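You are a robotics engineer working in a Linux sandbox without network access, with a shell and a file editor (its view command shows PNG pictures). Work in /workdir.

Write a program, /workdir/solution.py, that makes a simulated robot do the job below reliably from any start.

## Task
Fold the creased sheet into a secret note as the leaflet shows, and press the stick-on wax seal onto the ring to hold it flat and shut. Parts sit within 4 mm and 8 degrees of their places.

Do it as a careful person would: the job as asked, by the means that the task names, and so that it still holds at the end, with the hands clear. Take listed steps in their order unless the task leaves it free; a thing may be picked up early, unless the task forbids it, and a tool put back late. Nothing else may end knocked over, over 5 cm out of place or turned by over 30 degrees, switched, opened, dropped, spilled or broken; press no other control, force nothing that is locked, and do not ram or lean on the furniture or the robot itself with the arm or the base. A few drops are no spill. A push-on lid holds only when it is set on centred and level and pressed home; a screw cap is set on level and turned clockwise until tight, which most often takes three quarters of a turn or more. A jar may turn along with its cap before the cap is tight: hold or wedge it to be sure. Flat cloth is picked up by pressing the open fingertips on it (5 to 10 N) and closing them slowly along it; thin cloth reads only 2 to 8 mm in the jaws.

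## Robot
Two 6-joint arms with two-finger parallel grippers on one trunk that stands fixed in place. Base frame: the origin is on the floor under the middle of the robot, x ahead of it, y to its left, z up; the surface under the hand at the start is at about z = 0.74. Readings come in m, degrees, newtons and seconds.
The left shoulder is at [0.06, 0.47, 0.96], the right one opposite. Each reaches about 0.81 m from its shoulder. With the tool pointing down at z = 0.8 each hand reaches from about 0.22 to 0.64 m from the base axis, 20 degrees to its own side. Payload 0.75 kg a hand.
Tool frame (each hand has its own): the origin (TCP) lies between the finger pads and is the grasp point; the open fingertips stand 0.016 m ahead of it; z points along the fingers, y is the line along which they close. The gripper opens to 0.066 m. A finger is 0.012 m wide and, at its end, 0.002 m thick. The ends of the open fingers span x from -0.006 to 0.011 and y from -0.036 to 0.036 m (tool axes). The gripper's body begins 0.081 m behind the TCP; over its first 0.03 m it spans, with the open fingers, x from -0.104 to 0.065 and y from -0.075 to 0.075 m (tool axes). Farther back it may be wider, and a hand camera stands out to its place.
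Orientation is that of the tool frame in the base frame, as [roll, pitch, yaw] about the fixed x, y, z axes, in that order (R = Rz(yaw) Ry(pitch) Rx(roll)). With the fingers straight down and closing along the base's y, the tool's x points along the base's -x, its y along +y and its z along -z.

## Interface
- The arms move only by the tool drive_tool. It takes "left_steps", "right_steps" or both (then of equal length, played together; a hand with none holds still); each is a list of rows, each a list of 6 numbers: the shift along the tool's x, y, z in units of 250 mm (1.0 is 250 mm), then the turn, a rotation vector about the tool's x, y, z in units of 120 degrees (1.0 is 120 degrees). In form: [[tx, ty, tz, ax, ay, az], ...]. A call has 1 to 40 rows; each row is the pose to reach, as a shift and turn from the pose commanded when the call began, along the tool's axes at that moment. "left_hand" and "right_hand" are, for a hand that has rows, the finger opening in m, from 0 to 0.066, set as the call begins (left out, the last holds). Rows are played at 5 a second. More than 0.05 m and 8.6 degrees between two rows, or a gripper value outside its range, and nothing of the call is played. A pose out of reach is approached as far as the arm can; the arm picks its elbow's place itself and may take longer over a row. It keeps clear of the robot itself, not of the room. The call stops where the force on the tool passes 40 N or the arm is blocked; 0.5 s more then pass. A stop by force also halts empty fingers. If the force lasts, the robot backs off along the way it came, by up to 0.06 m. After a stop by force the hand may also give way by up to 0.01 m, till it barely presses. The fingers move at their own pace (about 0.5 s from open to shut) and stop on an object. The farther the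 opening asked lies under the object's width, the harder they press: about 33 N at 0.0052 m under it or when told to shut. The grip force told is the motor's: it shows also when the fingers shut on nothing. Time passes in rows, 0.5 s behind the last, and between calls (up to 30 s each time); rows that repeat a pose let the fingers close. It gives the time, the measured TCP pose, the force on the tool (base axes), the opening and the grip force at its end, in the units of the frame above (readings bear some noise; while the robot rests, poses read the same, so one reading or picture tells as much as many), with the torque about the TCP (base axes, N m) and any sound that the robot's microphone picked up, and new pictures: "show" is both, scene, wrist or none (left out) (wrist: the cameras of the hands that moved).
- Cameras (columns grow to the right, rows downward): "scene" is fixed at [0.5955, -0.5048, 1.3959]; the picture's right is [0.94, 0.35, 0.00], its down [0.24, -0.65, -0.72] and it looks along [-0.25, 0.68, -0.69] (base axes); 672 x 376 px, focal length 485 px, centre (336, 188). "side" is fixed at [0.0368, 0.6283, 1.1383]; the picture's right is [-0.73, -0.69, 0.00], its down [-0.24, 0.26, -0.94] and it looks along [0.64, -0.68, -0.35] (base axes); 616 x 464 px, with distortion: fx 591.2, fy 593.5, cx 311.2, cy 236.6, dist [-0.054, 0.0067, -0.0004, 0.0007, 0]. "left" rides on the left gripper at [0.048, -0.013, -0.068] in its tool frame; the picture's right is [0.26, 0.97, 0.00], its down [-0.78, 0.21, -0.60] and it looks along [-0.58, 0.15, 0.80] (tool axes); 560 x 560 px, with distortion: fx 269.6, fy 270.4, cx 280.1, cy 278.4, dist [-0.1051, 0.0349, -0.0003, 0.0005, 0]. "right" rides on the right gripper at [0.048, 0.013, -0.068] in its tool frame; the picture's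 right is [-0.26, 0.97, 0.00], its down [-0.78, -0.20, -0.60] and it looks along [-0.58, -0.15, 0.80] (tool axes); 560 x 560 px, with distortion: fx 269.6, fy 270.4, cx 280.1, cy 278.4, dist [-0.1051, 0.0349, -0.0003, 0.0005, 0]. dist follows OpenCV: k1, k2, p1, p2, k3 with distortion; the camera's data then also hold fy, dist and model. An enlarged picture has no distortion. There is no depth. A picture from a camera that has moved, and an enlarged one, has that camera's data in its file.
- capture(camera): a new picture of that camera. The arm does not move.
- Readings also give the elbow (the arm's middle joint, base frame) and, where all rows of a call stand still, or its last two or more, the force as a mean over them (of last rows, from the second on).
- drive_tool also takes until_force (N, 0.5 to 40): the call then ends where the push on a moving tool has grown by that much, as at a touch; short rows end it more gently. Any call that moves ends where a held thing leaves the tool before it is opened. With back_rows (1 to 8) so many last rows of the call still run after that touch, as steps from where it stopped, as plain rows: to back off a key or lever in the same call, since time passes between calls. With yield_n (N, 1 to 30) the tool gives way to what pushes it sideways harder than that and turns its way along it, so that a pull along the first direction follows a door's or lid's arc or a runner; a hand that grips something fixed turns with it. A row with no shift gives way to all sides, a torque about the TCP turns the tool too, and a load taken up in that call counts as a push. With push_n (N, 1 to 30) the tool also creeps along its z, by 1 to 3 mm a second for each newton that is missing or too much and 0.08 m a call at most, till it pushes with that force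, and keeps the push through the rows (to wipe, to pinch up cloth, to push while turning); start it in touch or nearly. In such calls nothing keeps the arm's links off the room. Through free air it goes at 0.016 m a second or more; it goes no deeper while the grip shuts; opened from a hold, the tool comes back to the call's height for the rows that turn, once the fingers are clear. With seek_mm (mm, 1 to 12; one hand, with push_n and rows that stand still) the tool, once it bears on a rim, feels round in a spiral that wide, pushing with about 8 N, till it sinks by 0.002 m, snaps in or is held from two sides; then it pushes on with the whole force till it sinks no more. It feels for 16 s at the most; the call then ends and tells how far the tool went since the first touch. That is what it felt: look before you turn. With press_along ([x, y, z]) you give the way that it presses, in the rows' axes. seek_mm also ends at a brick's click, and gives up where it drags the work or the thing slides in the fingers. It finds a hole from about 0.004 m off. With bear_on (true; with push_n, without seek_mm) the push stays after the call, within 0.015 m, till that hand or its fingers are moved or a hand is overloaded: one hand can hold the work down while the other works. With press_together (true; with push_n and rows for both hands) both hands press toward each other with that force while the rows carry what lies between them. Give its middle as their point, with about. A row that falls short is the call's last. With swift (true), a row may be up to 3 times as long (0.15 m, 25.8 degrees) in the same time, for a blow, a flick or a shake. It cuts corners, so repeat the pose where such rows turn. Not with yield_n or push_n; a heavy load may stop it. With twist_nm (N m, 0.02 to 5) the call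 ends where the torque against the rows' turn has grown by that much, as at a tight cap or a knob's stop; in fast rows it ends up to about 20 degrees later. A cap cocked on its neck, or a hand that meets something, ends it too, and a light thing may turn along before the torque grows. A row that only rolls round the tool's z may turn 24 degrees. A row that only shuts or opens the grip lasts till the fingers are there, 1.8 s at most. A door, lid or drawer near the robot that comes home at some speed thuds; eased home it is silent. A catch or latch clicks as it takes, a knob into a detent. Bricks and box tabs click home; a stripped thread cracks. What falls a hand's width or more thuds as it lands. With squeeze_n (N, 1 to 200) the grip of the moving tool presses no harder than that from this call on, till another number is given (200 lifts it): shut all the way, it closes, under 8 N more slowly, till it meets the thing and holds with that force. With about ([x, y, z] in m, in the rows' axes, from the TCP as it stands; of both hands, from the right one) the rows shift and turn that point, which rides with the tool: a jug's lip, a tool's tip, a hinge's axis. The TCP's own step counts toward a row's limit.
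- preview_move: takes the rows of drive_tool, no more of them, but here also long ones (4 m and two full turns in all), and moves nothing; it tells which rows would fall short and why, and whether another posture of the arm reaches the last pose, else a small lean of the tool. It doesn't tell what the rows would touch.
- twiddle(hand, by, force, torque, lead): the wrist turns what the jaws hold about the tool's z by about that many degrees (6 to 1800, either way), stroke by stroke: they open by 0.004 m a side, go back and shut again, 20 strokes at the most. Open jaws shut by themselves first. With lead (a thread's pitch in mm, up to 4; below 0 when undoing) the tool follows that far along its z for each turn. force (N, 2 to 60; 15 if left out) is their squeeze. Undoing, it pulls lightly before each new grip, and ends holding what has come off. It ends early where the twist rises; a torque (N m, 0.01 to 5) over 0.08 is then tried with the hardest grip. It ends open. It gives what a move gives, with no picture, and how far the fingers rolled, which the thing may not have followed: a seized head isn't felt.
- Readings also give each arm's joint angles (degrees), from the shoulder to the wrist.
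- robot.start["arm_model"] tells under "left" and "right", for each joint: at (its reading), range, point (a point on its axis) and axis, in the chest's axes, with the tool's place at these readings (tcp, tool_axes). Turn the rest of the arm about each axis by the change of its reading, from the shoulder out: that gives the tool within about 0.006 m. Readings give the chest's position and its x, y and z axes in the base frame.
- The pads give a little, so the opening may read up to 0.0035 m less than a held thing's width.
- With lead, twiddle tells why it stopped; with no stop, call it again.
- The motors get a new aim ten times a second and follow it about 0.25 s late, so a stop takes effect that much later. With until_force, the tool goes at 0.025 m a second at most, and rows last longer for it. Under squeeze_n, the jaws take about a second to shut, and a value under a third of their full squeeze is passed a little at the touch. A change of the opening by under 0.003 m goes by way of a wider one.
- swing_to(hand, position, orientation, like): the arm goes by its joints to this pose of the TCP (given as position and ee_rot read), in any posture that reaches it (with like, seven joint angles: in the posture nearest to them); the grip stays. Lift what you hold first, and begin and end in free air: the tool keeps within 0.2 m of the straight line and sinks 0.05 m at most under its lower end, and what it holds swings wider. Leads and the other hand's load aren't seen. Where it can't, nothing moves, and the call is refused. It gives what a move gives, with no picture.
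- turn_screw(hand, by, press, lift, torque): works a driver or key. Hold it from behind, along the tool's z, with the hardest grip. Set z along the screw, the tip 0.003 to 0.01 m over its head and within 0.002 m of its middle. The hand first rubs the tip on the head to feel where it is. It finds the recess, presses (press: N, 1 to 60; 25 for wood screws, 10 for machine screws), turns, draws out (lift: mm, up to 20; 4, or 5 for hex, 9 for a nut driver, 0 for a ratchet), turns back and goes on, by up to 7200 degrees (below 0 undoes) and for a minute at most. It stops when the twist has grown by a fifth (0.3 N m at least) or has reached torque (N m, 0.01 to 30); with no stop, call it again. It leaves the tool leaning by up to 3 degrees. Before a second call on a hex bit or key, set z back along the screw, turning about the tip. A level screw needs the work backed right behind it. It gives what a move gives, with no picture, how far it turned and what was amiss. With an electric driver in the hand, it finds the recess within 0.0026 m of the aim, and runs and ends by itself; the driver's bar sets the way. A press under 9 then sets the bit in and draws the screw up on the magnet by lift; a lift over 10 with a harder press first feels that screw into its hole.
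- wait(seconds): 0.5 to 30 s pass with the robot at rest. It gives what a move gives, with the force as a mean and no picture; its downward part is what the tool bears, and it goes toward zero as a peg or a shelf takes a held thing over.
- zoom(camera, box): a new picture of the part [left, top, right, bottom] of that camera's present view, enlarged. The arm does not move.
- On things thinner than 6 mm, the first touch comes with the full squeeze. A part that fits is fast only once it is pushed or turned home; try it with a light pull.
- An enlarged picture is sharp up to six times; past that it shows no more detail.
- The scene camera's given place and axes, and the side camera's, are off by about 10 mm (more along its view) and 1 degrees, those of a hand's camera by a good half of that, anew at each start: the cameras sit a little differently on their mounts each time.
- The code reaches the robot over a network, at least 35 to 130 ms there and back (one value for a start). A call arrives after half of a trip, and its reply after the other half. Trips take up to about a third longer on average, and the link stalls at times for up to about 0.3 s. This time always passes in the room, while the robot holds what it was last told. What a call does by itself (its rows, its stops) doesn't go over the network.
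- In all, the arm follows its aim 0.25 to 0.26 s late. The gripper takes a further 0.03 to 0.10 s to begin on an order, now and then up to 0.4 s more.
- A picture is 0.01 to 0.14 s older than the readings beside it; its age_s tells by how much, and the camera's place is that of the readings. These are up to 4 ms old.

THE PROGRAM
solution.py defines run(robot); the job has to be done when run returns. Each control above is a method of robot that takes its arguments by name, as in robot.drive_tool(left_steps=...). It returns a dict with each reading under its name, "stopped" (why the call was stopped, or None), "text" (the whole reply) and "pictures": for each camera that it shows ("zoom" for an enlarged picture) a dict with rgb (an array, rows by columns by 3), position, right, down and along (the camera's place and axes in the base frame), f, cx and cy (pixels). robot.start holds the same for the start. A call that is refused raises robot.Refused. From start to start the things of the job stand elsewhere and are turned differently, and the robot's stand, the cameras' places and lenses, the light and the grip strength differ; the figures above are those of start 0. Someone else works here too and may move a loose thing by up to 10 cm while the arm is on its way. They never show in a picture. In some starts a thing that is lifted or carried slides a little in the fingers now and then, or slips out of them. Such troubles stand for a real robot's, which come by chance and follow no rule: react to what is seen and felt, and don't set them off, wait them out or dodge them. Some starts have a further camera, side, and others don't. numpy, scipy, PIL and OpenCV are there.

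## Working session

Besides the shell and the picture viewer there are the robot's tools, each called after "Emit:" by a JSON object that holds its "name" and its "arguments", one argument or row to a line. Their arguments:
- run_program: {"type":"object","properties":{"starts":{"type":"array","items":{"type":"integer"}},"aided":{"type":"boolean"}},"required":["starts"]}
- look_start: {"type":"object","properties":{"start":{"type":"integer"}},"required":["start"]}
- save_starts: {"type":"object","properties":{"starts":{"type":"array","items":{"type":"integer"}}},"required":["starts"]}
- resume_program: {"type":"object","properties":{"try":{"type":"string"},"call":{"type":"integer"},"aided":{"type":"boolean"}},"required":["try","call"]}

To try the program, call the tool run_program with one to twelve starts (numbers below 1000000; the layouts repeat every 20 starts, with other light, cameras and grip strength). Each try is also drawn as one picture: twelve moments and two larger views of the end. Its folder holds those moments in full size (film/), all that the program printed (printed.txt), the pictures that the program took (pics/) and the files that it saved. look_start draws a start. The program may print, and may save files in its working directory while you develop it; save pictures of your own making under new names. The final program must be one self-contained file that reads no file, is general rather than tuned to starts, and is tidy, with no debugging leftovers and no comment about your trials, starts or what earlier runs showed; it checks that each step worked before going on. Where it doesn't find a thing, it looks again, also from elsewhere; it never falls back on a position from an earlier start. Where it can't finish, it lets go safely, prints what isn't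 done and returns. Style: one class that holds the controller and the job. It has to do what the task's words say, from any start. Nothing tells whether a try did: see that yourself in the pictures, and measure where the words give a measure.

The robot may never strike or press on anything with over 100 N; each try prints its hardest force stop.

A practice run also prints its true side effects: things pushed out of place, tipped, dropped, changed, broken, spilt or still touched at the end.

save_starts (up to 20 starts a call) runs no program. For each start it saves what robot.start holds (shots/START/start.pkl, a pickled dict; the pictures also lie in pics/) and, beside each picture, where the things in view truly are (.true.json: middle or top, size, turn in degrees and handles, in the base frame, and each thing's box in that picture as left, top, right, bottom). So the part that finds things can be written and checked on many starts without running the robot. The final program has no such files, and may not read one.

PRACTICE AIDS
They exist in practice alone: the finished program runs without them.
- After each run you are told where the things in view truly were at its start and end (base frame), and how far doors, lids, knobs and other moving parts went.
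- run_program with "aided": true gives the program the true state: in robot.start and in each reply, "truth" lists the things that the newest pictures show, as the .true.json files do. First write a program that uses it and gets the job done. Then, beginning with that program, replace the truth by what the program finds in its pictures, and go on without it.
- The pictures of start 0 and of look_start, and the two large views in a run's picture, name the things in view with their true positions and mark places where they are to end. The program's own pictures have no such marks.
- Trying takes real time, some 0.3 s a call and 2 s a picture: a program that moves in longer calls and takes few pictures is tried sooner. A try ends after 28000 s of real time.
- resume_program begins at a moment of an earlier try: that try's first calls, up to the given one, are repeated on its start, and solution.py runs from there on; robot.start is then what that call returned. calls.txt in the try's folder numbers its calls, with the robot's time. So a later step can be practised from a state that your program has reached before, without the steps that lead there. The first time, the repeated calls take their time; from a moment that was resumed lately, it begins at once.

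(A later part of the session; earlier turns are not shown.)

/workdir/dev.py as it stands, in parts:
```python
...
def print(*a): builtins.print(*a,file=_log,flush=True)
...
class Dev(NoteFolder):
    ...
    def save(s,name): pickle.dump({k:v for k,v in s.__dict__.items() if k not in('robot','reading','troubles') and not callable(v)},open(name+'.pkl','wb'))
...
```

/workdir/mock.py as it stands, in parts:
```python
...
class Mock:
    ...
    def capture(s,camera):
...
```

```bash
cd /workdir && sed -n 900,1492p solution.py | head -330
```

```text
            inside = ((ways[..., 2] < -0.2) & (ground[..., 0] > self.near) & (ground[..., 1] < self.left)
                      & (self.clearance(ground) > 0))
            dark = cv2.connectedComponents((image.max(-1) < 72).astype("u1"))[1]
            fingers = np.isin(dark, dark[-1]) & (dark > 0)
            picture["table"], picture["paper"] = is_table(image), (greenness(image) < 0.1) & inside & ~fingers
        sheet = covered([apply(fit["view"], shape) for shape in panels(fit["angles"])], picture["rays"])
        return 4 * np.where(sheet, picture["table"], picture["paper"]).sum()

    def try_lays(self, pictures, reach=0, turn_reach=0):
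        """Fits of the sheet to all the pictures with their costs, the best first; a doubted fold may have any angle."""
        guesses, trials = [self.angles()], []
        if self.doubted is not None:
            guesses += [np.where(np.arange(4) == self.doubted, angle * DEG, np.minimum(guesses[0], PRESSED_ANGLES))
                        for angle in range(15, 176, 16)]
        for angles in guesses:
            place = self.search_sheet(pictures[0], angles, reach, turn_reach) if reach else self.place()
            for flip in (0, np.pi) if turn_reach > 1 else (0,):
                fits = [self.fit_sheet(picture, place + UP * flip, angles) for picture in pictures]
                cost = sum(fit["missed"] + self.discord(picture, fit) / 20 for picture, fit in zip(pictures, fits))
                found = np.array([fit["angles"] for fit in fits])
                hidden = (self.doubted in (LEFT_CORNER, RIGHT_CORNER)
                          and not 8 * DEG <= np.median(found[:, self.doubted]) <= 170 * DEG)
                cost += np.ptp(found, axis=0).max() / (2 * DEG) + 3 * bool(trials) + 40 * hidden
                trials.append((cost, flip, fits))
        return sorted(trials, key=lambda trial: trial[0])

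    def recognise(self, pictures):
        """Sightings of the sheet that agree in all the pictures, searched ever farther off."""
        searches = ((0, 0), (0.048, 18 * DEG), (0.144, 48 * DEG), (0.204, np.pi / 2))
        for search in searches if self.sightings else searches[-1:]:
            (cost, flip, fits), *rivals = self.try_lays(pictures, *search)
            clear = all(rival > cost + 10 for rival, other, _ in rivals if other != flip)
            if clear and all(fit["matched"] > max(50, 4 * fit["missed"]) for fit in fits):
                return fits
        return []

    def take_in(self, picture, sighting):
        """Add a sighting to the estimate; True if it shows that the sheet has been moved."""
        sighting["lay"] = len(self.lays) - 1
        moved = not self.sightings or self.surprise(sighting) > 60
        if moved:
            self.expect(sighting["place"], sighting["angles"], 0.05, 3 * DEG)
            sighting["lay"] = len(self.lays) - 1
        self.sightings.append(sighting)
        self.adjust(3)
        self.chart(picture)
        return moved

    def chart(self, picture):
        """Note where the table is bare, and from that its near and left edges and the leaflet's foot (x and slant)."""
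        view = self.view(picture)
        points = apply(view, CHART)
        colour = sample(picture["image"], project(picture, points))
        outlines = [apply(view @ self.sheet(), shape * (1.07, 1.12, 1)) for shape in panels(self.angles())]
        shown = (unit(points)[..., 2] > 0.6) & ~covered(outlines, points)
        bare = is_table(colour)
        self.free += 0.5 * (shown & (bare | (colour.max(-1) > 90))) * (2 * bare - 1 - self.free)
        table, xs, ys = self.free > 0.1, CHART[0, :, 0], CHART[:, 0, 1]
        self.near, self.left = xs[np.argmax(table.sum(0) >= 5)], ys[::-1][np.argmax(table.sum(1)[::-1] >= 12)]
        rows = np.flatnonzero(ys < 0.145)
        gain = np.select([table, self.free < -0.1], [1, -3], 0.05).cumsum(1)
        lines = np.array(list(product(xs[xs > 0.47], np.arange(-0.36, 0.361, 0.02))))
        columns = np.searchsorted(xs[:-1], lines[:, :1] + lines[:, 1:] * ys[rows])
        self.far = lines[gain[rows, columns].sum(1).argmax()] - (0.004, 0)

    def look(self, hand, centre, heading, lean=0, back=0, distance=0.15):
        """A picture of a spot on the table, leaning less where room is short; azimuths count from the shoulder's."""
        centre, targets = np.r_[centre[:2], TABLE], []
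        home = azimuth(self.shoulder(hand) - centre)
        for share in (1, 0.85, 0.7, 0.5, 0):
            rotation = attitude(home + SIDE[hand] * heading * DEG, share * lean * DEG, home + SIDE[hand] * back * DEG)
            target = pose(rotation, centre - rotation @ [0.02, 0, distance])
            target[2, 3] = max(target[2, 3], TABLE + 0.12)
            while np.linalg.norm(apply(target, (0, 0, -WRIST_BEHIND)) - self.shoulder(hand)) > 0.55:
                target[:3, 3] += 0.005 * bearing(home)
            targets.append(target)
        self.travel(hand, max(targets, key=lambda target: min(self.room(hand, target[None], WIDE), ENOUGH)))
        return self.shoot(hand)

    def locate(self):
        """Find the sheet with the left hand's camera, from elsewhere too if need be; look aslant at a doubted fold."""
        self.park("right")
        views = [(self.place(), 30, 10, 30, 0.2), (WORK_AREA_MIDDLE, 15, 0, 0, 0.25), ((0.36, 0.03), 60, 0, 0, 0.25),
                 ((0.38, 0.24), -30, 0, 0, 0.25), ((0.46, 0.1), -100, 0, 0, 0.25)]
        for view in views if self.sightings else views[1:]:
            pictures = [self.look("left", *view)]
            if not self.finger_fits["left"]:
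                self.fit_fingers(pictures[0])
                self.adjust()
            sightings = self.recognise(pictures)
            if sightings and self.doubted is not None:
                place = sightings[0]["place"]
                side = np.clip(wrap(place[2] + np.pi / 2 - azimuth(self.shoulder("left") - place)) / DEG, -50, -20)
                for swing in VIEW_SWINGS[self.doubted]:
                    pictures.append(self.look("left", place, side + swing, 46, side + swing, 0.16))
                sightings = self.recognise(pictures)
            for picture, sighting in zip(pictures, sightings):
                self.take_in(picture, sighting)
            if sightings:
                self.doubted = None
                return
        raise RuntimeError("the sheet was not found")

    def calibrate(self, hand):
        """Look at the sheet from several postures, to learn where this arm truly goes."""
        self.park(OTHER[hand])
        views, seen = [(110, 25, 50), (50, 0, 0), (20, 35, -45), (-40, 20, -50), (-110, 30, -30), (-20, 15, 40)], 0
        for view in views * 3:
            picture = self.look(hand, self.place(), *view)
            if len(self.finger_fits[hand]) < 5:
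                self.fit_fingers(picture)
                self.adjust(1)
            for sighting in self.recognise([picture]):
                seen += not self.take_in(picture, sighting)
            if seen == len(views):
                break
        if seen < 4:
            raise RuntimeError(f"the {hand} camera does not see the sheet")
        self.calibrated.add(hand)

    def confirm(self, picture):
        """See in a picture that the sheet still lies where it was; gives the picture."""
        planned = self.place()
        sighting = self.fit_sheet(picture, planned, self.angles())
        if sighting["matched"] > max(40, 5 * sighting["missed"]):
            self.take_in(picture, sighting)
        moved = self.place() - planned
        distance = np.hypot(*moved[:2]) + 0.1 * abs(wrap(moved[2]))
        if sighting["missed"] > max(20, sighting["matched"] / 2) or distance > 0.015:
            raise RuntimeError("the sheet has been moved")
        return picture

    def see_star(self, picture, height):
        """The seal's star as if it lay level at a height: its middle, the bearing of a point, its relative size."""
        red, green, blue = picture["image"].transpose(2, 0, 1)
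        hue = (green - blue) / np.maximum(red - blue, 1)
        yellow = ((red > 1.1 * blue + 15) & (hue > 0.44) & (hue < 1.15)).astype("u1")
        wax = (red > 1.08 * green + 10) & (hue < 0.35)
        count, labels, sizes, pixels = cv2.connectedComponentsWithStats(yellow)
        view, stars = self.view(picture), []
        camera = np.linalg.inv(view)
        grid = np.add.outer(*np.arange(-0.022, 0.0221, 0.0004) * [[1], [1j]])
        patch = np.dstack([grid.real, grid.imag, np.zeros(grid.shape)])
        for label in range(1, count):
            way = camera[:3, :3] @ rays(picture, pixels[label])
            middle = camera[:3, 3] + way * (height - camera[2, 3]) / min(way[2], -0.01)
            if sizes[label, 4] < 30 or way[2] > -0.3 or self.before_leaflet(middle) < 0:
                continue
            masks = np.dstack([labels == label, wax]).astype("f4")
            seen = sample(masks, project(picture, apply(view, middle + patch)))
            star, rim = seen[..., 0] + 1e-9, seen[..., 1]
            centre, scale = (star * grid).sum() / star.sum(), np.sqrt(star.sum() * 0.0004 ** 2 / STAR_AREA)
            spokes = grid - centre
            points = (star * spokes ** 5 / (abs(spokes) ** 3 + 1e-12)).sum() / (star * abs(spokes) ** 2).sum()
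            if 0.6 < scale < 1.25 and abs(points) > 0.3 and rim[abs(abs(spokes) - 0.017 * scale) < 0.002].mean() > 0.8:
                stars.append((abs(points), middle + (centre.real, centre.imag, 0), np.angle(points) / 5, scale))
        return max(stars, key=lambda star: star[0])[1:] if stars else None

    def see_seal(self, picture):
        """Note the frame of the seal's underside, on its holder or lower down; False if the picture doesn't show it."""
        view = self.view(picture)
        star, camera = self.see_star(picture, HOLDER_TOP + SEAL_THICKNESS), np.linalg.inv(view)[:3, 3]
        on_holder = star is not None and camera[2] - (camera[2] - star[0][2]) / star[2] > TABLE + 0.028
        if not on_holder:
            star = self.see_star(picture, TABLE + SEAL_THICKNESS + 0.001)
            if star is None:
                return False
        backs = star[1] + np.arange(5) * 72 * DEG
        if on_holder and self.seal_home is None:
            block = list(product((0.03, 0.04, 0.05, 0.06), np.linspace(-0.03, 0.03, 7), [-SEAL_THICKNESS]))
            beyond = list(product([0.075], np.linspace(-0.03, 0.03, 14), [-SEAL_THICKNESS]))
            probes = np.array([apply(view @ pose(turn(UP * back), star[0]), block + beyond) for back in backs])
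            bare = is_table(sample(picture["image"], project(picture, probes)))
            back = backs[np.argmax(bare[:, len(block):].mean(1) - 2 * bare[:, :len(block)].mean(1))]
            self.holder = star[0] + HOLDER_BEHIND * bearing(back)
        else:
            back = backs[np.argmax(np.cos(backs - (0 if self.seal is None else azimuth(self.seal[:3, 1]))))]
        self.seal = pose(turn(UP * (back - np.pi / 2)), star[0] - UP * SEAL_THICKNESS)
        return True

    def find_seal(self):
        """Look for the seal with the right hand's camera: where it was last, then over the table."""
        spots = [(0.41, -0.15), (0.34, -0.03), (0.3, -0.22), (0.5, -0.2), (0.47, -0.04), (0.38, -0.3)]
        for spot in spots if self.seal is None else [self.seal[:2, 3], *spots]:
            if self.see_seal(self.look("right", spot, -50, distance=0.19)):
                return
        raise RuntimeError("the seal was not found")

    def see_ring(self, picture):
        """Note the middle of the ring on the closed note, in the sheet's frame; False if too little of it shows."""
        ways, offsets = bearing(np.arange(90) * 4 * DEG), np.arange(-0.009, 0.009, 0.0003)
        centre, view = RING, self.view(picture) @ self.sheet()
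        for scale in (0.002, 0.0007):
            spokes = centre + (RING_RADIUS + offsets)[:, None] * ways[:, None]
            colours = sample(picture["image"], project(picture, apply(view, spokes)))
            red = colours[..., 0]
            paper = np.where(red < 1.4 * colours[..., 1], red, 0)
            paper = np.minimum(paper[:, :-10], paper[:, 10:])
            dip = (paper - red[:, 5:-5]) / (paper + 20)
            good, found = dip.max(1) > 0.15, offsets[5 + dip.argmax(1)]
            shift, miss, _ = refine(lambda x: (ways[:, :2] @ x - found)[good], np.zeros(2), (0.01, 0.01), scale, 6)
            centre = centre + (*shift, 0)
        if (np.abs(miss) < 0.0007).sum() < 22:
            return False
        self.ring = centre
        return True

    # ---- planning ----

    def before_leaflet(self, points):
        """How far points lie in front of the leaflet."""
        x, y, z = np.moveaxis(points, -1, 0)
        return 0.9 * (self.far[0] + self.far[1] * y + LEAFLET_SLOPE * (z - TABLE) - x)

    def clearance(self, points, trunk_margin=0.0):
        """How far points are from the leaflet, the robot's trunk, the things at the side and the seal's holder."""
        x, y, z = np.moveaxis(points, -1, 0)
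        distances = [self.before_leaflet(points),
                     outside(np.minimum(x - TRUNK_FRONT, y - WORK_AREA_RIGHT), z - TRUNK_TOP) - trunk_margin]
        if self.holder is not None:
            beside = np.hypot(x - self.holder[0], y - self.holder[1]) - HOLDER_RADIUS
            distances.append(outside(beside, z - self.holder[2]))
        return np.minimum.reduce(distances)

    def room(self, hand, tools, opening):
        """The least room that a hand has through series of poses, from the things around it and its joints' limits."""
        joints, (centres, radii) = self.rough_joints(hand, tools), hand_balls(tools, opening)
        slack = np.minimum(joints - SAFE_JOINTS[0], SAFE_JOINTS[1] - joints).min((-1, -2))
        flips = (np.abs(np.diff(joints, axis=-2)) > 2).any((-1, -2))
        return np.minimum(0.1 * slack, (self.clearance(centres, self.trunk_margin) - radii).min((-1, -2))) - flips

    def open_room(self, hand, tools):
        """The room of an open hand, with the other hand where it is now."""
        other = OTHER[hand]
        gap = hand_gap(tools, WIDE, arm_balls(self.shoulder(other), self.true_pose(other), self.opening[other]))
        return min(self.room(hand, tools, WIDE), gap - self.arm_margin)

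    def sheet_room(self, places, angles):
        """How much room the sheet has at places, from the things around it and from the table's edge."""
        frames = on_table(places)
        rim, feet = (points @ np.swapaxes(frames[..., :3, :3], -1, -2) + frames[..., None, :3, 3]
                     for points in (EDGE_POINTS[::3] @ np.vstack(panels(angles)), panels(angles)[-1]))
        inside = np.minimum(feet[..., 0] - self.near, self.left - feet[..., 1])
        return np.minimum(self.clearance(rim).min(-1) + 0.004, inside.min(-1) + 0.02)

    def stands(self, step):
        """Whether a step's panel stands high enough to be pushed down."""
        return step < SEAL and self.angles()[step] > 65 * DEG

    def plan(self, step, places):
        """For each place of the sheet, the room there is for a step; for the first, the best hold and moves."""
        worker, holds = WORKER[step], hold_options(step)
        angles = np.where(np.arange(4) < step, np.maximum(self.angles(), HELD_ANGLES), self.angles())
        first, second = seal_options() if step == SEAL else (lift_options(step, angles), press_options(step, angles))
        phases = [(second, 0)] if self.stands(step) else [(first, WIDE), (second, 0)]
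        sheets = on_table(places)[:, None, None]
        margins = np.minimum(self.room(OTHER[worker], sheets @ holds, 0), self.sheet_room(places, angles)[:, None])
        shoulder = apply(np.linalg.inv(on_table(np.mean(places, 0))), self.shoulder(OTHER[worker]))
        helpers, moves = [arm_balls(shoulder, hold, 0) for hold in holds[:, 1]], []
        for options, opening in phases:
            gaps = np.array([hand_gap(options, opening, helper) for helper in helpers]) - self.arm_margin
            rooms = np.array([self.room(worker, sheet @ options, opening) for sheet in sheets])
            merits = np.minimum(np.minimum(rooms[:, None], gaps), AMPLE) - np.linspace(0, 0.004, len(options))
            margins = np.minimum(margins, merits.max(-1))
            moves.append(options[merits[0].argmax(-1)])
        best = np.argmax(margins[0] - np.linspace(0, 0.002, len(holds)))
        return margins.max(-1), (holds[best], *(move[best] for move in moves))

    def best_place(self, step, leeway):
        """Where the sheet should lie for a step, its hem toward the left; None if it may stay."""
        here, choices = self.place(), []
        askew = abs(wrap(here[2]))
        spins = [(0, 0.004)] if step < SEAL and askew > 4 * DEG else []
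        if step > FLAP or askew < 12 * DEG:
            margin = self.plan(step, [here])[0][0] + leeway
            if margin > ENOUGH:
                return None
            choices, spins = [(margin, None)], [(here[2], 0.002)] + spins
        for spin, cost in spins:
            places = stations(spin)
            margins = self.plan(step, places)[0]
            best = np.argmax(margins - 0.02 * np.linalg.norm((places - here)[:, :2], axis=1))
            choices.append((min(margins[best], ENOUGH + 0.002) - cost, places[best]))
        return max(choices, key=lambda choice: choice[0])[1]

    def free_room(self, hand, tools, opening):
        """The room of a hand that moves the sheet on its own."""
        gap = hand_gap(tools, opening, hand_balls(parked(OTHER[hand]), WIDE))
        return np.minimum(self.room(hand, tools, opening), gap) - self.loaded(hand)

    def plan_carry(self, hand, fold, poses, start, goal):
        """The ways on which a pinched sheet can go toward a goal and be let go, each with its least room."""
        way, least = [start], self.free_room(hand, on_table(start) @ poses[:4], WIDE)
        angles = np.maximum(self.angles(), CARRIED_ANGLES * (np.arange(4) == fold))
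        for ideal in np.linspace(start, goal, int(abs(goal[2] - start[2]) / (12 * DEG)) + 2)[1:]:
            if least < TIGHT:
                return
            places = np.vstack([ideal, way[-1] * (1, 1, 0) + UP * ideal[2], stations(ideal[2])[::4]])
            tools = on_table(places)[:, None] @ poses[2:]
            tools[:, 0] = on_table(way[-1]) @ poses[3]
            fitting = np.minimum(self.sheet_room(places, angles), AMPLE)
            passing = np.minimum(self.free_room(hand, tools[:, :2], WIDE), fitting)
            ending = np.minimum(self.free_room(hand, tools, WIDE), passing)
            detour = sum(np.linalg.norm((places - other)[:, :2], axis=1) for other in (ideal, ideal, way[-1]))
            best = np.argmax(passing + np.clip(ending, -ENOUGH, ENOUGH) / 2 - 0.04 * detour)
            way, least = way + [places[best]], min(least, passing[best])
            yield way, min(least, ending[best])

    def plan_turn(self, goal, leeway):
        """The best pinch to turn the sheet toward a goal, from here or from a better place: hand, fold, poses, way."""
        here, plans = self.place(), []
        spin, places = wrap(goal[2] - here[2]), np.vstack([here, stations(here[2])])
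        turns = [whole for whole in (spin, spin - np.sign(spin) * 2 * np.pi) if abs(whole) < 3.9]
        distances = np.linalg.norm(places - here, axis=1)
        fitting = np.minimum(self.sheet_room(places, self.angles()), AMPLE)
        for rank, ((fold, poses), hand) in enumerate(product(pinch_options(self.angles()), HANDS)):
            margins = np.minimum(self.free_room(hand, on_table(places)[:, None] @ poses[:4], WIDE), fitting)
            better = np.argmax(margins - 0.03 * distances)
            for start, whole in product({0, better * (distances[better] > 0.012)}, turns):
                for way, least in self.plan_carry(hand, fold, poses, places[start], np.r_[goal[:2], here[2] + whole]):
                    left = abs(wrap(goal[2] - way[-1][2]))
                    cost = 0.004 * (left + (left > DEG)) + (0.003 + leeway) * (start > 0) + 3e-5 * rank
                    if least > TIGHT and left < max(abs(spin) - 25 * DEG, DEG):
                        plans.append((min(least, 0.012) - cost, hand, fold, poses, way))
        if not plans:
            raise RuntimeError("there is no room to turn the sheet")
        return max(plans, key=lambda plan: plan[0])[1:]

    # ---- moving the sheet ----
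```

```bash
cd /workdir && sed -n 1230,1492p solution.py
```

```text
    def approach(self, hand, poses, opening):
        """Go to the first of some poses in the sheet's frame and look once more; gives them in the room's frame."""
        above = self.sheet() @ poses[0]
        self.travel(hand, above, WIDE if self.open_room(hand, above[None]) > 0 else opening)
        self.confirm(self.shoot(hand))
        self.grip(hand, opening)
        return self.sheet() @ poses

    def drag(self, goal):
        """Slide the sheet toward a place under one shut fingertip."""
        sheet, shift = self.sheet(), np.r_[(goal - self.place())[:2], 0]
        shift *= min(1, 0.12 / np.linalg.norm(shift))
        options = []
        for x, lean, hand, heading in product((0, -0.04, 0.04), (10, 20, 32), HANDS, (0, -60, 60)):
            home = azimuth(self.shoulder(hand) - sheet[:3, 3])
            contact = touch(apply(sheet, (x, 0.005, 0)), attitude(home + heading * DEG, lean * DEG, home))
            poses = np.array([lifted(contact, 0.05), contact, shifted(contact, shift + DRAG_LAG * unit(shift))])
            options.append((min(self.free_room(hand, poses, 0), ENOUGH) - 1e-4 * len(options), hand, poses))
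        _, hand, poses = max(options, key=lambda option: option[0])
        self.park(OTHER[hand])
        _, contact, end = self.approach(hand, np.linalg.inv(sheet) @ poses, 0)
        self.bear(hand, contact, DRAG_FORCE)
        self.glide(hand, [end], 0.004, DRAG_FORCE)
        self.rise(hand, 0.03)
        self.expect(self.place() + shift, shift=0.01)

    def turn_sheet(self, goal, leeway):
        """Pinch the sheet by hem or flap and carry it round toward a place, or drag it to where that can be done."""
        hand, fold, poses, way = self.plan_turn(goal, leeway)
        if np.any(way[0] != self.place()):
            self.drag(way[0])
            return
        self.park(OTHER[hand])
        _, start, grasp, carry = self.approach(hand, poses[:4], WIDE)
        self.glide(hand, [start])
        self.settle(hand, start)
        self.glide(hand, [grasp], 0.005)
        self.doubted, end = fold, on_table(way[-1]) @ poses
        try:
            self.grip(hand, 0)
            self.glide(hand, [carry], 0.006)
            self.glide(hand, [*on_table(way[1:]) @ poses[3], end[4]])
        except self.troubles:
            self.opening[hand] = WIDE
            raise
        self.grip(hand, WIDE)
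        self.glide(hand, end[5:])
        self.expect(way[-1], np.maximum(self.angles(), PINCHED_ANGLES * (np.arange(4) == fold)), 0.02, 5 * DEG)

    def bring(self, step):
        """Move the sheet till there is room for a step, and hold it down there; gives the working hand's moves."""
        for count in range(8):
            goal = self.best_place(step, 0.001 * count)
            if goal is None:
                break
            if abs(wrap(goal[2] - self.place()[2])) > DEG:
                self.turn_sheet(goal, 0.001 * count)
            else:
                self.drag(goal)
            self.locate()
        margins, (hold, *moves) = self.plan(step, [self.place()])
        if margins[0] < TIGHT:
            raise RuntimeError("there is no room for both hands")
        self.park(WORKER[step])
        helper = OTHER[WORKER[step]]
        self.bear(helper, self.approach(helper, hold, 0)[1], HOLD_FORCE)
        self.expect(bend=5 * DEG)
        return moves

    # ---- the job ----

    def prepare(self):
        """Learn the arms' errors, and where the seal's holder stands."""
        for hand in HANDS:
            if hand not in self.calibrated:
                self.calibrate(hand)
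        self.park("left")
        self.find_seal()
        return True

    def lift(self, hand, poses):
        """Lead a panel over its crease with one open finger, and come back the same way so as not to hook it."""
        self.glide(hand, [poses[1]])
        self.settle(hand, poses[1])
        self.glide(hand, poses[2:9], 0.006)
        self.glide(hand, poses[[7, 6, 5, 9]], 0.012)

    def press(self, hand, poses):
        """Push a standing panel down, and press on three spots along its crease."""
        self.glide(hand, poses[1:7], 0.008)
        for spot in (poses[7], poses[7:9].mean(0), poses[8]):
            self.bear(hand, spot, PRESS_FORCE, 8)
            self.glide(hand, [lifted(spot, 0.007)])
        self.glide(hand, [poses[9]], 0.012)

    def fold(self, step):
        """Do what a fold needs next, to lift the panel or to press it; True if it is folded already."""
        if self.angles()[step] > FOLDED_ANGLES[step]:
            return True
        hand, moves = WORKER[step], self.bring(step)
        work, opening, angles = (self.press, 0, PRESSED_ANGLES) if len(moves) == 1 else (self.lift, WIDE, 90 * DEG)
        poses = self.approach(hand, moves[0], opening)
        self.doubted = step
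        work(hand, poses)
        self.expect(angles=np.where(np.arange(4) == step, angles, self.angles()), bend=4 * DEG)
        self.park(hand)
        return False

    def pick_seal(self):
        """Take the seal by its rim, looking at it again on the way down."""
        grasps = np.array([seal_grasp(lean * DEG) for lean in (0, 12, 24)])
        joints = self.rough_joints("right", lifted(self.seal, 0.09) @ grasps)
        self.grasp = grasps[np.argmax(np.minimum(joints[:, 2], SAFE_JOINTS[0, 2]))]
        self.travel("right", lifted(self.seal @ self.grasp, 0.09), SEAL_OPENING)
        for height in (0.035, 0.012, 0.01):
            if not self.see_seal(self.shoot("right")):
                raise RuntimeError("the seal has been moved")
            self.glide("right", [lifted(self.seal @ self.grasp, height)])
        self.settle("right", lifted(self.seal @ self.grasp, 0.01))
        self.glide("right", [self.seal @ self.grasp], 0.004)
        self.settle("right", self.seal @ self.grasp, 0.0008)
        self.seal_home = self.seal
        self.grip("right", 0)
        self.glide("right", [lifted(self.seal @ self.grasp, 0.018)], 0.004)
        if not self.loaded("right"):
            raise RuntimeError("the seal is not in the hand")

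    def setting(self, height):
        """The tool's pose that holds the seal so high over the ring; a hair toward the hem, it rests flat on that."""
        return self.sheet() @ shifted(self.grasp, self.ring + (0, 0.0008, height))

    def check_grasp(self):
        """See in one picture where the ring is and how the seal sits in the fingers."""
        picture, tool = self.confirm(self.shoot("right")), self.true_pose("right")
        held = tool @ np.linalg.inv(self.grasp)
        star = self.see_star(picture, held[2, 3] + SEAL_THICKNESS)
        if star is None or not self.loaded("right"):
            raise RuntimeError("the seal is not in the hand")
        self.see_ring(picture)
        twist = wrap(5 * (star[1] - azimuth(held[:3, 1]))) / 5
        self.seal = pose(turn(UP * twist) @ held[:3, :3], (*star[0][:2], held[2, 3]))
        self.grasp = np.linalg.inv(self.seal) @ tool

    def carry_seal(self):
        """Carry the seal low to above the ring, and note how far it has come and turned, also if it slips out."""
        height = (self.true_pose("right") - self.setting(0))[2, 3]
        try:
            if height > 0.1:
                self.travel("right", self.setting(0.06), 0)
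            else:
                self.glide("right", [self.setting(max(height, 0.03))])
            self.glide("right", [self.setting(0.03)], 0.008)
        finally:
            self.seal = self.true_pose("right") @ np.linalg.inv(self.grasp)

    def set_seal(self):
        """Lower the seal onto the ring step by step, and let go once it is seen to sit there."""
        self.check_grasp()
        for _ in range(3):
            self.glide("right", [self.setting(0.007)], 0.005)
            self.check_grasp()
            for height in (0.004, 0.002):
                self.settle("right", self.setting(height), 0.0006)
            self.push("right", self.setting(0), HOLD_FORCE / 2)
            self.check_grasp()
            if self.seal_miss() < SEAL_TOLERANCE / 2:
                break
        self.grip("right", SEAL_OPENING)
        self.rise("right", 0.03)

    def seal_miss(self):
        """How far the seal is from the ring's middle."""
        return np.linalg.norm((self.seal[:3, 3] - apply(self.sheet(), self.ring))[:2])

    def look_at_ring(self):
        """Note where the ring is; True if the seal is seen on it."""
        for height in (0.12, 0.15, 0.1):
            picture = self.confirm(self.look("right", apply(self.sheet(), RING), -20, 15, 0, height))
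            if self.see_ring(picture):
                return self.see_seal(picture) and self.seal_miss() < SEAL_TOLERANCE
        raise RuntimeError("the ring was not found")

    def seal_note(self):
        """Hold the hem down, stick the seal on the ring and press it; True if it holds the note shut already."""
        if self.pressed and self.angles()[HEM] > SEALED_ANGLE:
            self.park("left")
            if self.look_at_ring():
                return True
            self.park("right")
        _, presses = self.bring(SEAL)
        self.doubted, self.pressed = HEM, False
        self.expect(angles=np.full(4, 179 * DEG), shift=0.002)
        if not self.loaded("right") and not self.look_at_ring():
            self.find_seal()
            self.pick_seal()
        if self.loaded("right"):
            self.carry_seal()
            self.set_seal()
        presses = shifted(self.sheet(), np.r_[(self.seal[:3, 3] - apply(self.sheet(), RING))[:2], 0]) @ presses
        self.glide("right", [presses[0]])
        self.grip("right", 0)
        for spot in presses[1:]:
            self.bear("right", spot, SEAL_FORCE, 8)
            self.glide("right", [lifted(spot, 0.007)])
        self.pressed = True
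        self.park("right")
        return False

    def stand_back(self):
        """Park both hands, first the one that moved last; where one bars the other's way, they go by turns."""
        for hand in (self.mover, OTHER[self.mover]) * 2:
            try:
                self.park(hand)
            except self.troubles:
                self.aim = {}
        for hand in HANDS:
            self.park(hand)

    def persist(self, action, *arguments):
        """Act and look again till the action finds its work done; after trouble, both hands first stand back."""
        trouble = None
        for attempt in range(ATTEMPTS):
            try:
                if trouble or not self.sightings:
                    self.stand_back()
                if attempt or not self.sightings:
                    self.locate()
                trouble = None
                if action(*arguments):
                    return
            except self.troubles as error:
                trouble, self.aim = error, {}  # A stop resets the commands of both arms.
        raise RuntimeError(trouble or "it does not stay in place")

    def leave(self):
        """Put the seal back if it is still in the hand, and clear both hands."""
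        self.stand_back()
        if self.loaded("right"):
            self.travel("right", lifted(self.seal_home @ self.grasp, 0.03), 0)
            self.bear("right", self.seal_home @ self.grasp, 2)
            self.grip("right", SEAL_OPENING)
            self.park("right")

    def run(self):
        """Make the four folds in the leaflet's order, seal the note and clear the hands."""
        step = FLAP
        try:
            self.persist(self.prepare)
            for step in STEPS:
                if step == SEAL:
                    self.persist(self.seal_note)
                else:
                    self.persist(self.fold, step)
        except RuntimeError as trouble:
            print(f"Not done: {', '.join(STEP_NAMES[step:])} ({trouble}).")
        try:
            self.leave()
        except self.troubles as trouble:
            print(f"The hands may not be clear ({trouble}).")


def run(robot):
    NoteFolder(robot).run()
```

```bash
cd /workdir && wc -l runs/065_start1031/calls.txt runs/065_start1035/calls.txt && tail -90 runs/065_start1031/calls.txt | cut -c1-200
```

```text
  517 runs/065_start1031/calls.txt
  462 runs/065_start1035/calls.txt
  979 total
428 867.2 s drive_tool
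429 868.1 s swing_to
430 872.7 s drive_tool
431 873.7 s drive_tool
432 875.4 s drive_tool
433 876.3 s swing_to
434 880.9 s drive_tool
435 882.1 s drive_tool
436 886.3 s drive_tool
437 886.3 s capture
438 891.6 s drive_tool
439 894.8 s drive_tool
440 894.8 s capture
441 899.5 s drive_tool
442 900.5 s drive_tool
443 900.5 s capture
444 907.3 s drive_tool
445 909.5 s drive_tool
446 909.5 s capture
447 911.3 s drive_tool
448 913.1 s drive_tool
449 914.9 s drive_tool
450 918.7 s drive_tool
451 918.8 s capture
452 921.7 s drive_tool
453 921.8 s capture
454 925.0 s drive_tool
455 925.1 s capture
456 926.9 s drive_tool
457 927.0 s capture
458 928.2 s drive_tool
459 928.2 s capture
460 929.0 s drive_tool
461 930.0 s drive_tool
462 931.2 s drive_tool
463 932.2 s drive_tool
464 933.2 s drive_tool
465 934.6 s drive_tool
466 936.2 s drive_tool
467 940.9 s drive_tool
468 942.9 s drive_tool
469 944.3 s drive_tool
470 944.4 s capture
471 946.3 s drive_tool
472 946.4 s capture
473 947.5 s drive_tool
474 948.5 s drive_tool
475 949.5 s drive_tool
476 950.5 s drive_tool
477 951.5 s drive_tool
478 952.5 s drive_tool
479 953.5 s drive_tool
480 954.5 s drive_tool
481 956.1 s drive_tool
482 956.2 s capture
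483 957.8 s drive_tool
484 959.0 s drive_tool
485 959.9 s drive_tool
486 961.5 s drive_tool
487 963.0 s drive_tool
488 964.0 s drive_tool
489 967.6 s drive_tool
490 968.7 s drive_tool
491 969.7 s drive_tool
492 970.7 s drive_tool
493 971.7 s drive_tool
494 975.3 s drive_tool
495 976.4 s drive_tool
496 977.3 s drive_tool
497 978.3 s drive_tool
498 979.3 s drive_tool
499 982.9 s drive_tool
500 983.9 s drive_tool
501 985.5 s drive_tool
502 990.1 s drive_tool
503 991.3 s drive_tool
504 993.1 s drive_tool
505 995.9 s drive_tool
506 996.0 s capture
507 1001.2 s drive_tool
508 1004.4 s drive_tool
509 1004.5 s capture
510 1009.1 s drive_tool
511 1010.9 s drive_tool
512 1010.9 s capture
513 1017.7 s drive_tool
514 1019.7 s drive_tool
515 1023.5 s drive_tool
516 1023.6 s capture
517 1027.5 s drive_tool
```

```bash
cd /workdir && for s in 1020 1030 1031 1032 1033 1034 1035 1036 1037 1038 1039; do echo "== $s"; grep -n swing_to runs/065_start$s/calls.txt | tr '\n' ';'; echo; done; sed -n 405,432p runs/065_start1031/calls.txt; echo; awk '$2>725 && $2<800' runs/065_start1035/calls.txt; ls runs/065_start1031/pics | tail -30 | tr '\n' ' '; ls ex*.py | tail -5; cat b.sh
```

```text
== 1020
2:2 2.7 s swing_to;5:5 9.1 s swing_to;116:116 258.6 s swing_to;119:119 265.5 s swing_to;
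== 1030
2:2 2.5 s swing_to;5:5 8.4 s swing_to;
== 1031
2:2 2.6 s swing_to;5:5 8.8 s swing_to;122:122 256.0 s swing_to;125:125 263.0 s swing_to;429:429 868.1 s swing_to;433:433 876.3 s swing_to;
== 1032
2:2 2.6 s swing_to;5:5 9.0 s swing_to;58:58 119.7 s swing_to;62:62 128.7 s swing_to;
== 1033
2:2 2.5 s swing_to;5:5 8.2 s swing_to;
== 1034
2:2 2.7 s swing_to;5:5 8.7 s swing_to;92:92 200.1 s swing_to;95:95 207.4 s swing_to;
== 1035
2:2 2.7 s swing_to;5:5 8.4 s swing_to;351:351 752.0 s swing_to;354:354 758.9 s swing_to;
== 1036
2:2 2.7 s swing_to;5:5 10.0 s swing_to;239:239 511.0 s swing_to;242:242 518.4 s swing_to;
== 1037
2:2 2.5 s swing_to;5:5 8.3 s swing_to;
== 1038
2:2 2.7 s swing_to;5:5 9.0 s swing_to;
== 1039
2:2 2.5 s swing_to;5:5 8.5 s swing_to;
405 839.3 s drive_tool
406 843.2 s drive_tool
407 843.2 s capture
408 846.2 s drive_tool
409 846.3 s capture
410 849.3 s drive_tool
411 849.4 s capture
412 851.2 s drive_tool
413 851.2 s capture
414 852.5 s drive_tool
415 852.5 s capture
416 853.4 s drive_tool
417 854.4 s drive_tool
418 855.6 s drive_tool
419 856.6 s drive_tool
420 857.6 s drive_tool
421 858.6 s drive_tool
422 859.5 s drive_tool
423 860.5 s drive_tool
424 861.5 s drive_tool
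425 862.9 s drive_tool
426 864.3 s drive_tool
427 865.4 s drive_tool
428 867.2 s drive_tool
429 868.1 s swing_to
430 872.7 s drive_tool
431 873.7 s drive_tool
432 875.4 s drive_tool

337 725.9 s drive_tool
338 727.7 s drive_tool
339 729.6 s drive_tool
340 733.6 s drive_tool
341 733.7 s capture
342 735.5 s drive_tool
343 739.5 s drive_tool
344 741.0 s drive_tool
345 742.0 s drive_tool
346 743.1 s drive_tool
347 744.2 s drive_tool
348 745.2 s drive_tool
349 749.1 s drive_tool
350 751.1 s drive_tool
351 752.0 s swing_to
352 756.2 s drive_tool
353 758.1 s drive_tool
354 758.9 s swing_to
355 763.7 s drive_tool
356 765.1 s drive_tool
357 767.8 s drive_tool
358 767.9 s capture
359 773.2 s drive_tool
360 776.2 s drive_tool
361 776.3 s capture
362 780.2 s drive_tool
363 780.3 s capture
364 787.4 s drive_tool
365 789.2 s drive_tool
366 789.3 s capture
367 791.2 s drive_tool
368 793.0 s drive_tool
369 794.0 s drive_tool
370 795.0 s drive_tool
371 796.9 s drive_tool
491_left.json 491_left.png 495_left.json 495_left.png 498_left.json 498_left.png 503_right.json 503_right.png 505_right.json 505_right.png 507_right.json 507_right.png 509_right.json 509_right.png 511_right.json 511_right.png 522_right.json 522_right.png 524_right.json 524_right.png 535_right.json 535_right.png 559_left.json 559_left.png 563_left.json 563_left.png 566_left.json 566_left.png 570_right.json 570_right.png ex6.py
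ex7.py
ex8.py
ex9.py
exlib.py
#!/bin/bash
cat p1.py p2.py p3.py p4.py > core.py
cat core.py dev.py $1 > solution.py; python3 -m py_compile solution.py
```

View /workdir/runs/065_start1031/film.png

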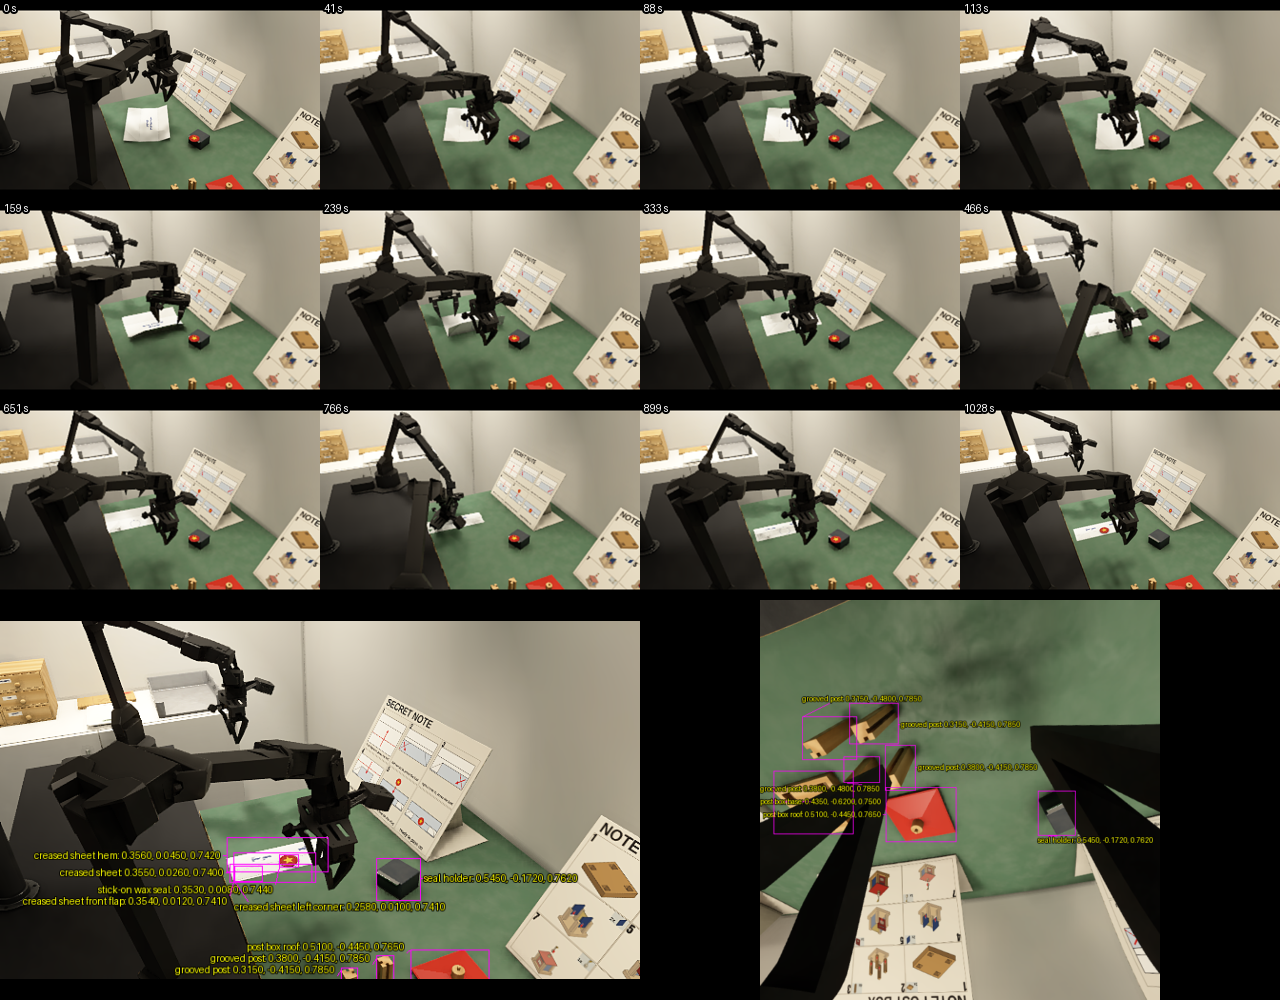

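View /workdir/runs/065_start1035/film.png

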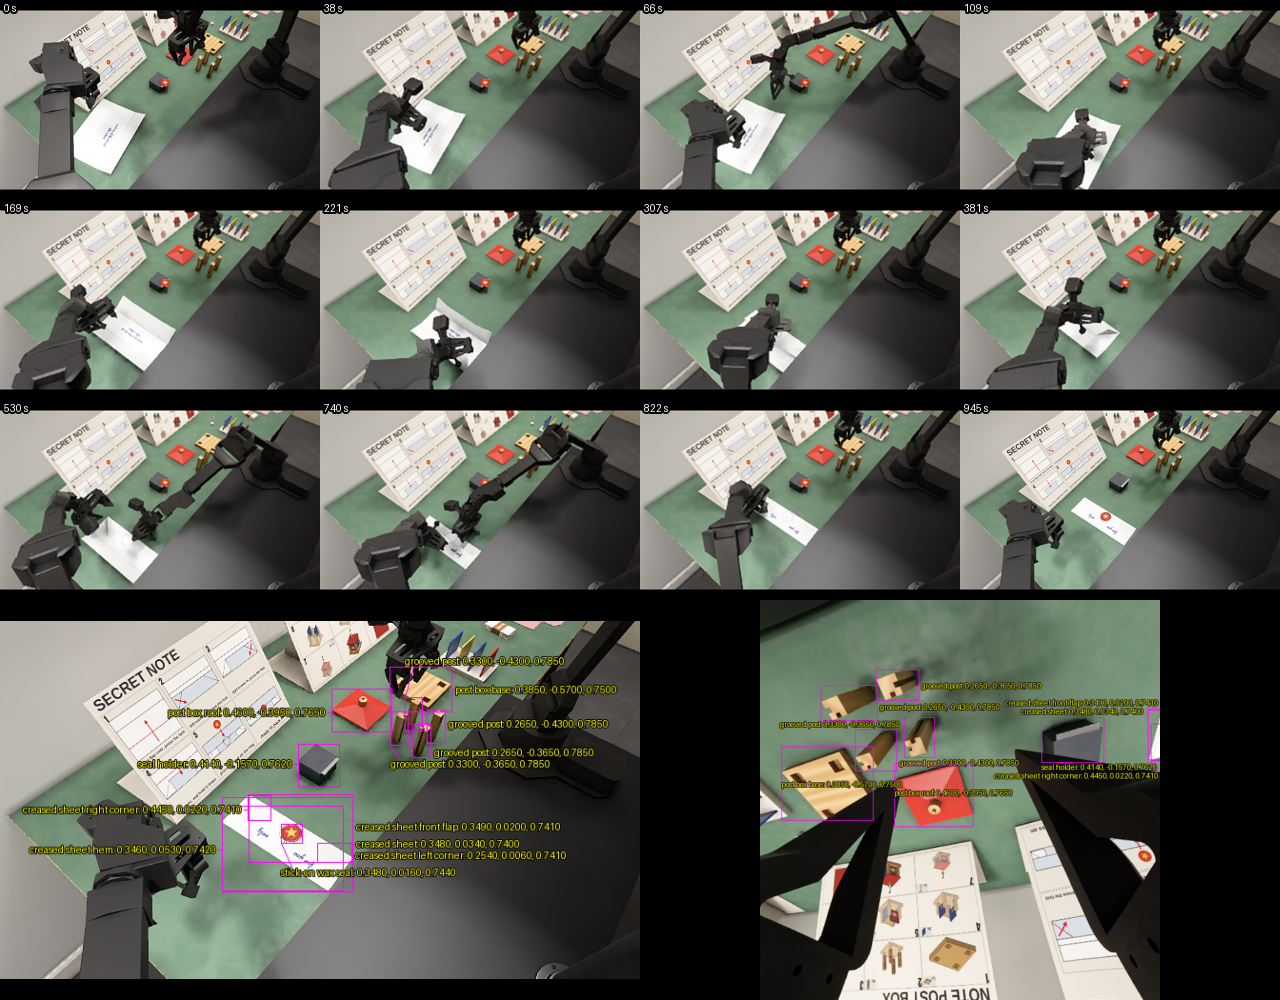

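```bash
cd /workdir && cp solution.py final_solution_backup.py && cat > solution.py <<'EOF'
from PIL import Image


def run(robot):
    print(robot.start["text"])
    for camera in ("left", "right", "scene"):
        picture = robot.capture(camera=camera)["pictures"][camera]
        Image.fromarray(picture["rgb"]).save(f"probe_{camera}.png")
EOF
echo ok
```

```text
ok
```

Emit:
{"name": "resume_program", "arguments": {
  "try": "065_start1035",
  "call": 349
}}

```text
start 1035: the program ran to its end; ended at 750 s after 3 calls; force stops 1, the hardest at 40 N; side effects: wj note flap is still touched; picture: runs/066_start1035/film.png
truly, at the start (base frame, m): creased sheet middle [0.408, 0.175, 0.74], turned 105.0 degrees; stick-on wax seal middle [0.382, -0.158, 0.787], turned -88.0 degrees; creased sheet hem middle [0.338, 0.156, 0.749], turned to 19.9 degrees (shut 180.0, open 0.0); creased sheet right corner middle [0.467, 0.312, 0.751], turned to -16.0 degrees (shut -180.0, open 0.0); creased sheet front flap middle [0.481, 0.194, 0.75], turned to 17.8 degrees (shut 180.0, open 0.0); seal holder middle [0.414, -0.157, 0.762], turned -88.0 degrees; creased sheet left corner middle [0.527, 0.085, 0.751], turned to -16.0 degrees (shut -180.0, open 0.0); grooved post middle [0.265, -0.365, 0.785], turned 0.0 degrees; grooved post middle [0.33, -0.365, 0.785], turned 180.0 degrees; grooved post middle [0.265, -0.43, 0.785], turned -90.0 degrees
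truly, at the end (base frame, m): creased sheet middle [0.332, 0.149, 0.74], turned 3.0 degrees; stick-on wax seal middle [0.382, -0.158, 0.787], turned -88.0 degrees; creased sheet hem middle [0.331, 0.168, 0.746], turned to 171.4 degrees (shut 180.0, open 0.0); creased sheet left corner middle [0.237, 0.124, 0.746], turned to -162.3 degrees (shut -180.0, open 0.0); creased sheet front flap middle [0.333, 0.134, 0.741], turned to 180.1 degrees (shut 180.0, open 0.0); creased sheet right corner middle [0.429, 0.135, 0.746], turned to -162.3 degrees (shut -180.0, open 0.0); seal holder middle [0.414, -0.157, 0.762], turned -88.0 degrees; leaflet middle [0.662, -0.042, 0.873], turned -86.0 degrees
truly, parts that move: creased sheet hem turns from 180 (shut) to 0 (open) degrees: 19.9 at the start, 14.9 to 180.1 on the way, 171.4 at the end; creased sheet right corner turns from -180 (shut) to 0 (open) degrees: -16 at the start, -180.1 to -16 on the way, -162.3 at the end; creased sheet front flap turns from 180 (shut) to 0 (open) degrees: 17.8 at the start, 16.8 to 180.1 on the way, 180.1 at the end; creased sheet left corner turns from -180 (shut) to 0 (open) degrees: -16 at the start, -180.1 to -16 on the way, -162.3 at the end
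t: 749.1
left_position: [0.3552, 0.1942, 0.7609]
left_ee_rot: [164.3, -14.2, -84.1]
left_contact_force: [-2.2, 3.0, 7.0]
left_mean force: [-3.14, -0.02, 25.61]
left_torque: [0.1, -0.24, -0.04]
left_gripper_width: 0.0
left_grasp_force: 18.9
left_joint angles: [32.9, 33.7, 0.0, 106.0, 28.6, 47.7, 106.1]
left_elbow: [0.2426, 0.3537, 1.1768]
right_position: [0.2872, 0.1032, 0.7517]
right_ee_rot: [158.9, 0.7, -172.9]
right_contact_force: [-0.3, -4.2, 5.7]
right_mean force: [-2.1, -3.89, 17.43]
right_torque: [0.07, 0.16, 0.01]
right_gripper_width: 0.0001
right_grasp_force: 21.1
right_joint angles: [65.0, 57.4, 0.0, 59.0, 14.7, 46.1, 49.1]
right_elbow: [0.1793, -0.2114, 1.0699]
left joints allow a turn about the tool's z of: [280.0, -70.0]
chest position: [0.0, 0.0001, 0.96]
chest axes: [[1.0, 0.0, 0.0002], [0.0, 1.0, 0.0001], [-0.0002, -0.0001, 1.0]]
stops so far: 1, the hardest at 40 N
stopped in row 14 (left hand): the force on the tool passed its limit at 40 N (the readings are from after the stop); the commanded pose is now the measured one
```

Emit:
{"name": "resume_program", "arguments": {
  "try": "065_start1031",
  "call": 427
}}

```text
start 1031: the program ran to its end; ended at 866 s after 3 calls; force stops 0; side effects: wj note hem is still touched; picture: runs/067_start1031/film.png
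truly, at the start (base frame, m): creased sheet middle [0.396, 0.058, 0.74], turned -110.0 degrees; stick-on wax seal middle [0.517, -0.184, 0.787], turned -69.0 degrees; creased sheet front flap middle [0.324, 0.084, 0.75], turned to 17.9 degrees (shut 180.0, open 0.0); creased sheet left corner middle [0.35, 0.2, 0.751], turned to -16.0 degrees (shut -180.0, open 0.0); creased sheet right corner middle [0.268, -0.02, 0.751], turned to -16.0 degrees (shut -180.0, open 0.0); creased sheet hem middle [0.463, 0.033, 0.749], turned to 20.0 degrees (shut 180.0, open 0.0); grooved post middle [0.38, -0.415, 0.785], turned 180.0 degrees; grooved post middle [0.315, -0.415, 0.785], turned 0.0 degrees; seal holder middle [0.546, -0.173, 0.762], turned -69.0 degrees; grooved post middle [0.38, -0.48, 0.785], turned -90.0 degrees; grooved post middle [0.315, -0.48, 0.785], turned -90.0 degrees; post box roof middle [0.51, -0.445, 0.765], turned -90.0 degrees; leaflet middle [0.732, 0.09, 0.873], turned -86.0 degrees
truly, at the end (base frame, m): creased sheet middle [0.356, 0.02, 0.74], turned -3.0 degrees; stick-on wax seal middle [0.52, -0.193, 0.787], turned -71.0 degrees; creased sheet right corner middle [0.451, -0.005, 0.741], turned to -179.8 degrees (shut -180.0, open 0.0); seal holder middle [0.545, -0.172, 0.762], turned -70.0 degrees; creased sheet hem middle [0.357, 0.039, 0.742], turned to 180.1 degrees (shut 180.0, open 0.0); creased sheet front flap middle [0.355, 0.006, 0.741], turned to 180.1 degrees (shut 180.0, open 0.0); creased sheet left corner middle [0.26, 0.006, 0.741], turned to -179.8 degrees (shut -180.0, open 0.0); leaflet middle [0.732, 0.09, 0.873], turned -86.0 degrees; grooved post middle [0.38, -0.415, 0.785], turned 180.0 degrees; post box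 roof middle [0.51, -0.445, 0.765], turned -90.0 degrees; grooved post middle [0.315, -0.415, 0.785], turned 0.0 degrees; grooved post middle [0.38, -0.48, 0.785], turned -90.0 degrees; grooved post middle [0.315, -0.48, 0.785], turned -90.0 degrees
truly, parts that move: creased sheet front flap turns from 180 (shut) to 0 (open) degrees: 17.9 at the start, 16.7 to 180.1 on the way, 180.1 at the end; creased sheet left corner turns from -180 (shut) to 0 (open) degrees: -16 at the start, -180.1 to -16 on the way, -179.8 at the end; creased sheet right corner turns from -180 (shut) to 0 (open) degrees: -16 at the start, -180.1 to -16 on the way, -179.8 at the end; creased sheet hem turns from 180 (shut) to 0 (open) degrees: 20 at the start, 19.1 to 180.1 on the way, 180.1 at the end
t: 865.4
left_position: [0.475, 0.0364, 0.7591]
left_ee_rot: [-155.3, 2.1, 176.1]
left_contact_force: [0.8, -0.5, 2.9]
left_torque: [0.07, 0.08, -0.08]
left_gripper_width: 0.0001
left_grasp_force: 22.9
left_joint angles: [40.2, 54.6, 0.0, 64.3, 25.6, 47.3, 20.6]
left_elbow: [0.274, 0.2896, 1.0832]
right_position: [0.516, -0.1801, 0.8229]
right_ee_rot: [179.4, -1.0, -162.6]
right_contact_force: [-7.9, -5.3, -0.4]
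right_torque: [0.21, -0.08, -0.02]
right_gripper_width: 0.0001
right_grasp_force: 25.9
right_joint angles: [32.1, 46.9, 0.0, 62.3, 0.8, 71.6, 14.4]
right_elbow: [0.2788, -0.333, 1.1211]
right joints allow a turn about the tool's z of: [160.0, -190.0]
chest position: [0.0, -0.0001, 0.9601]
chest axes: [[1.0, 0.0, 0.0001], [0.0, 1.0, 0.0], [-0.0001, 0.0, 1.0]]
stopped in row 3 (right hand): the held thing left the tool; the commanded pose is now the measured one
```

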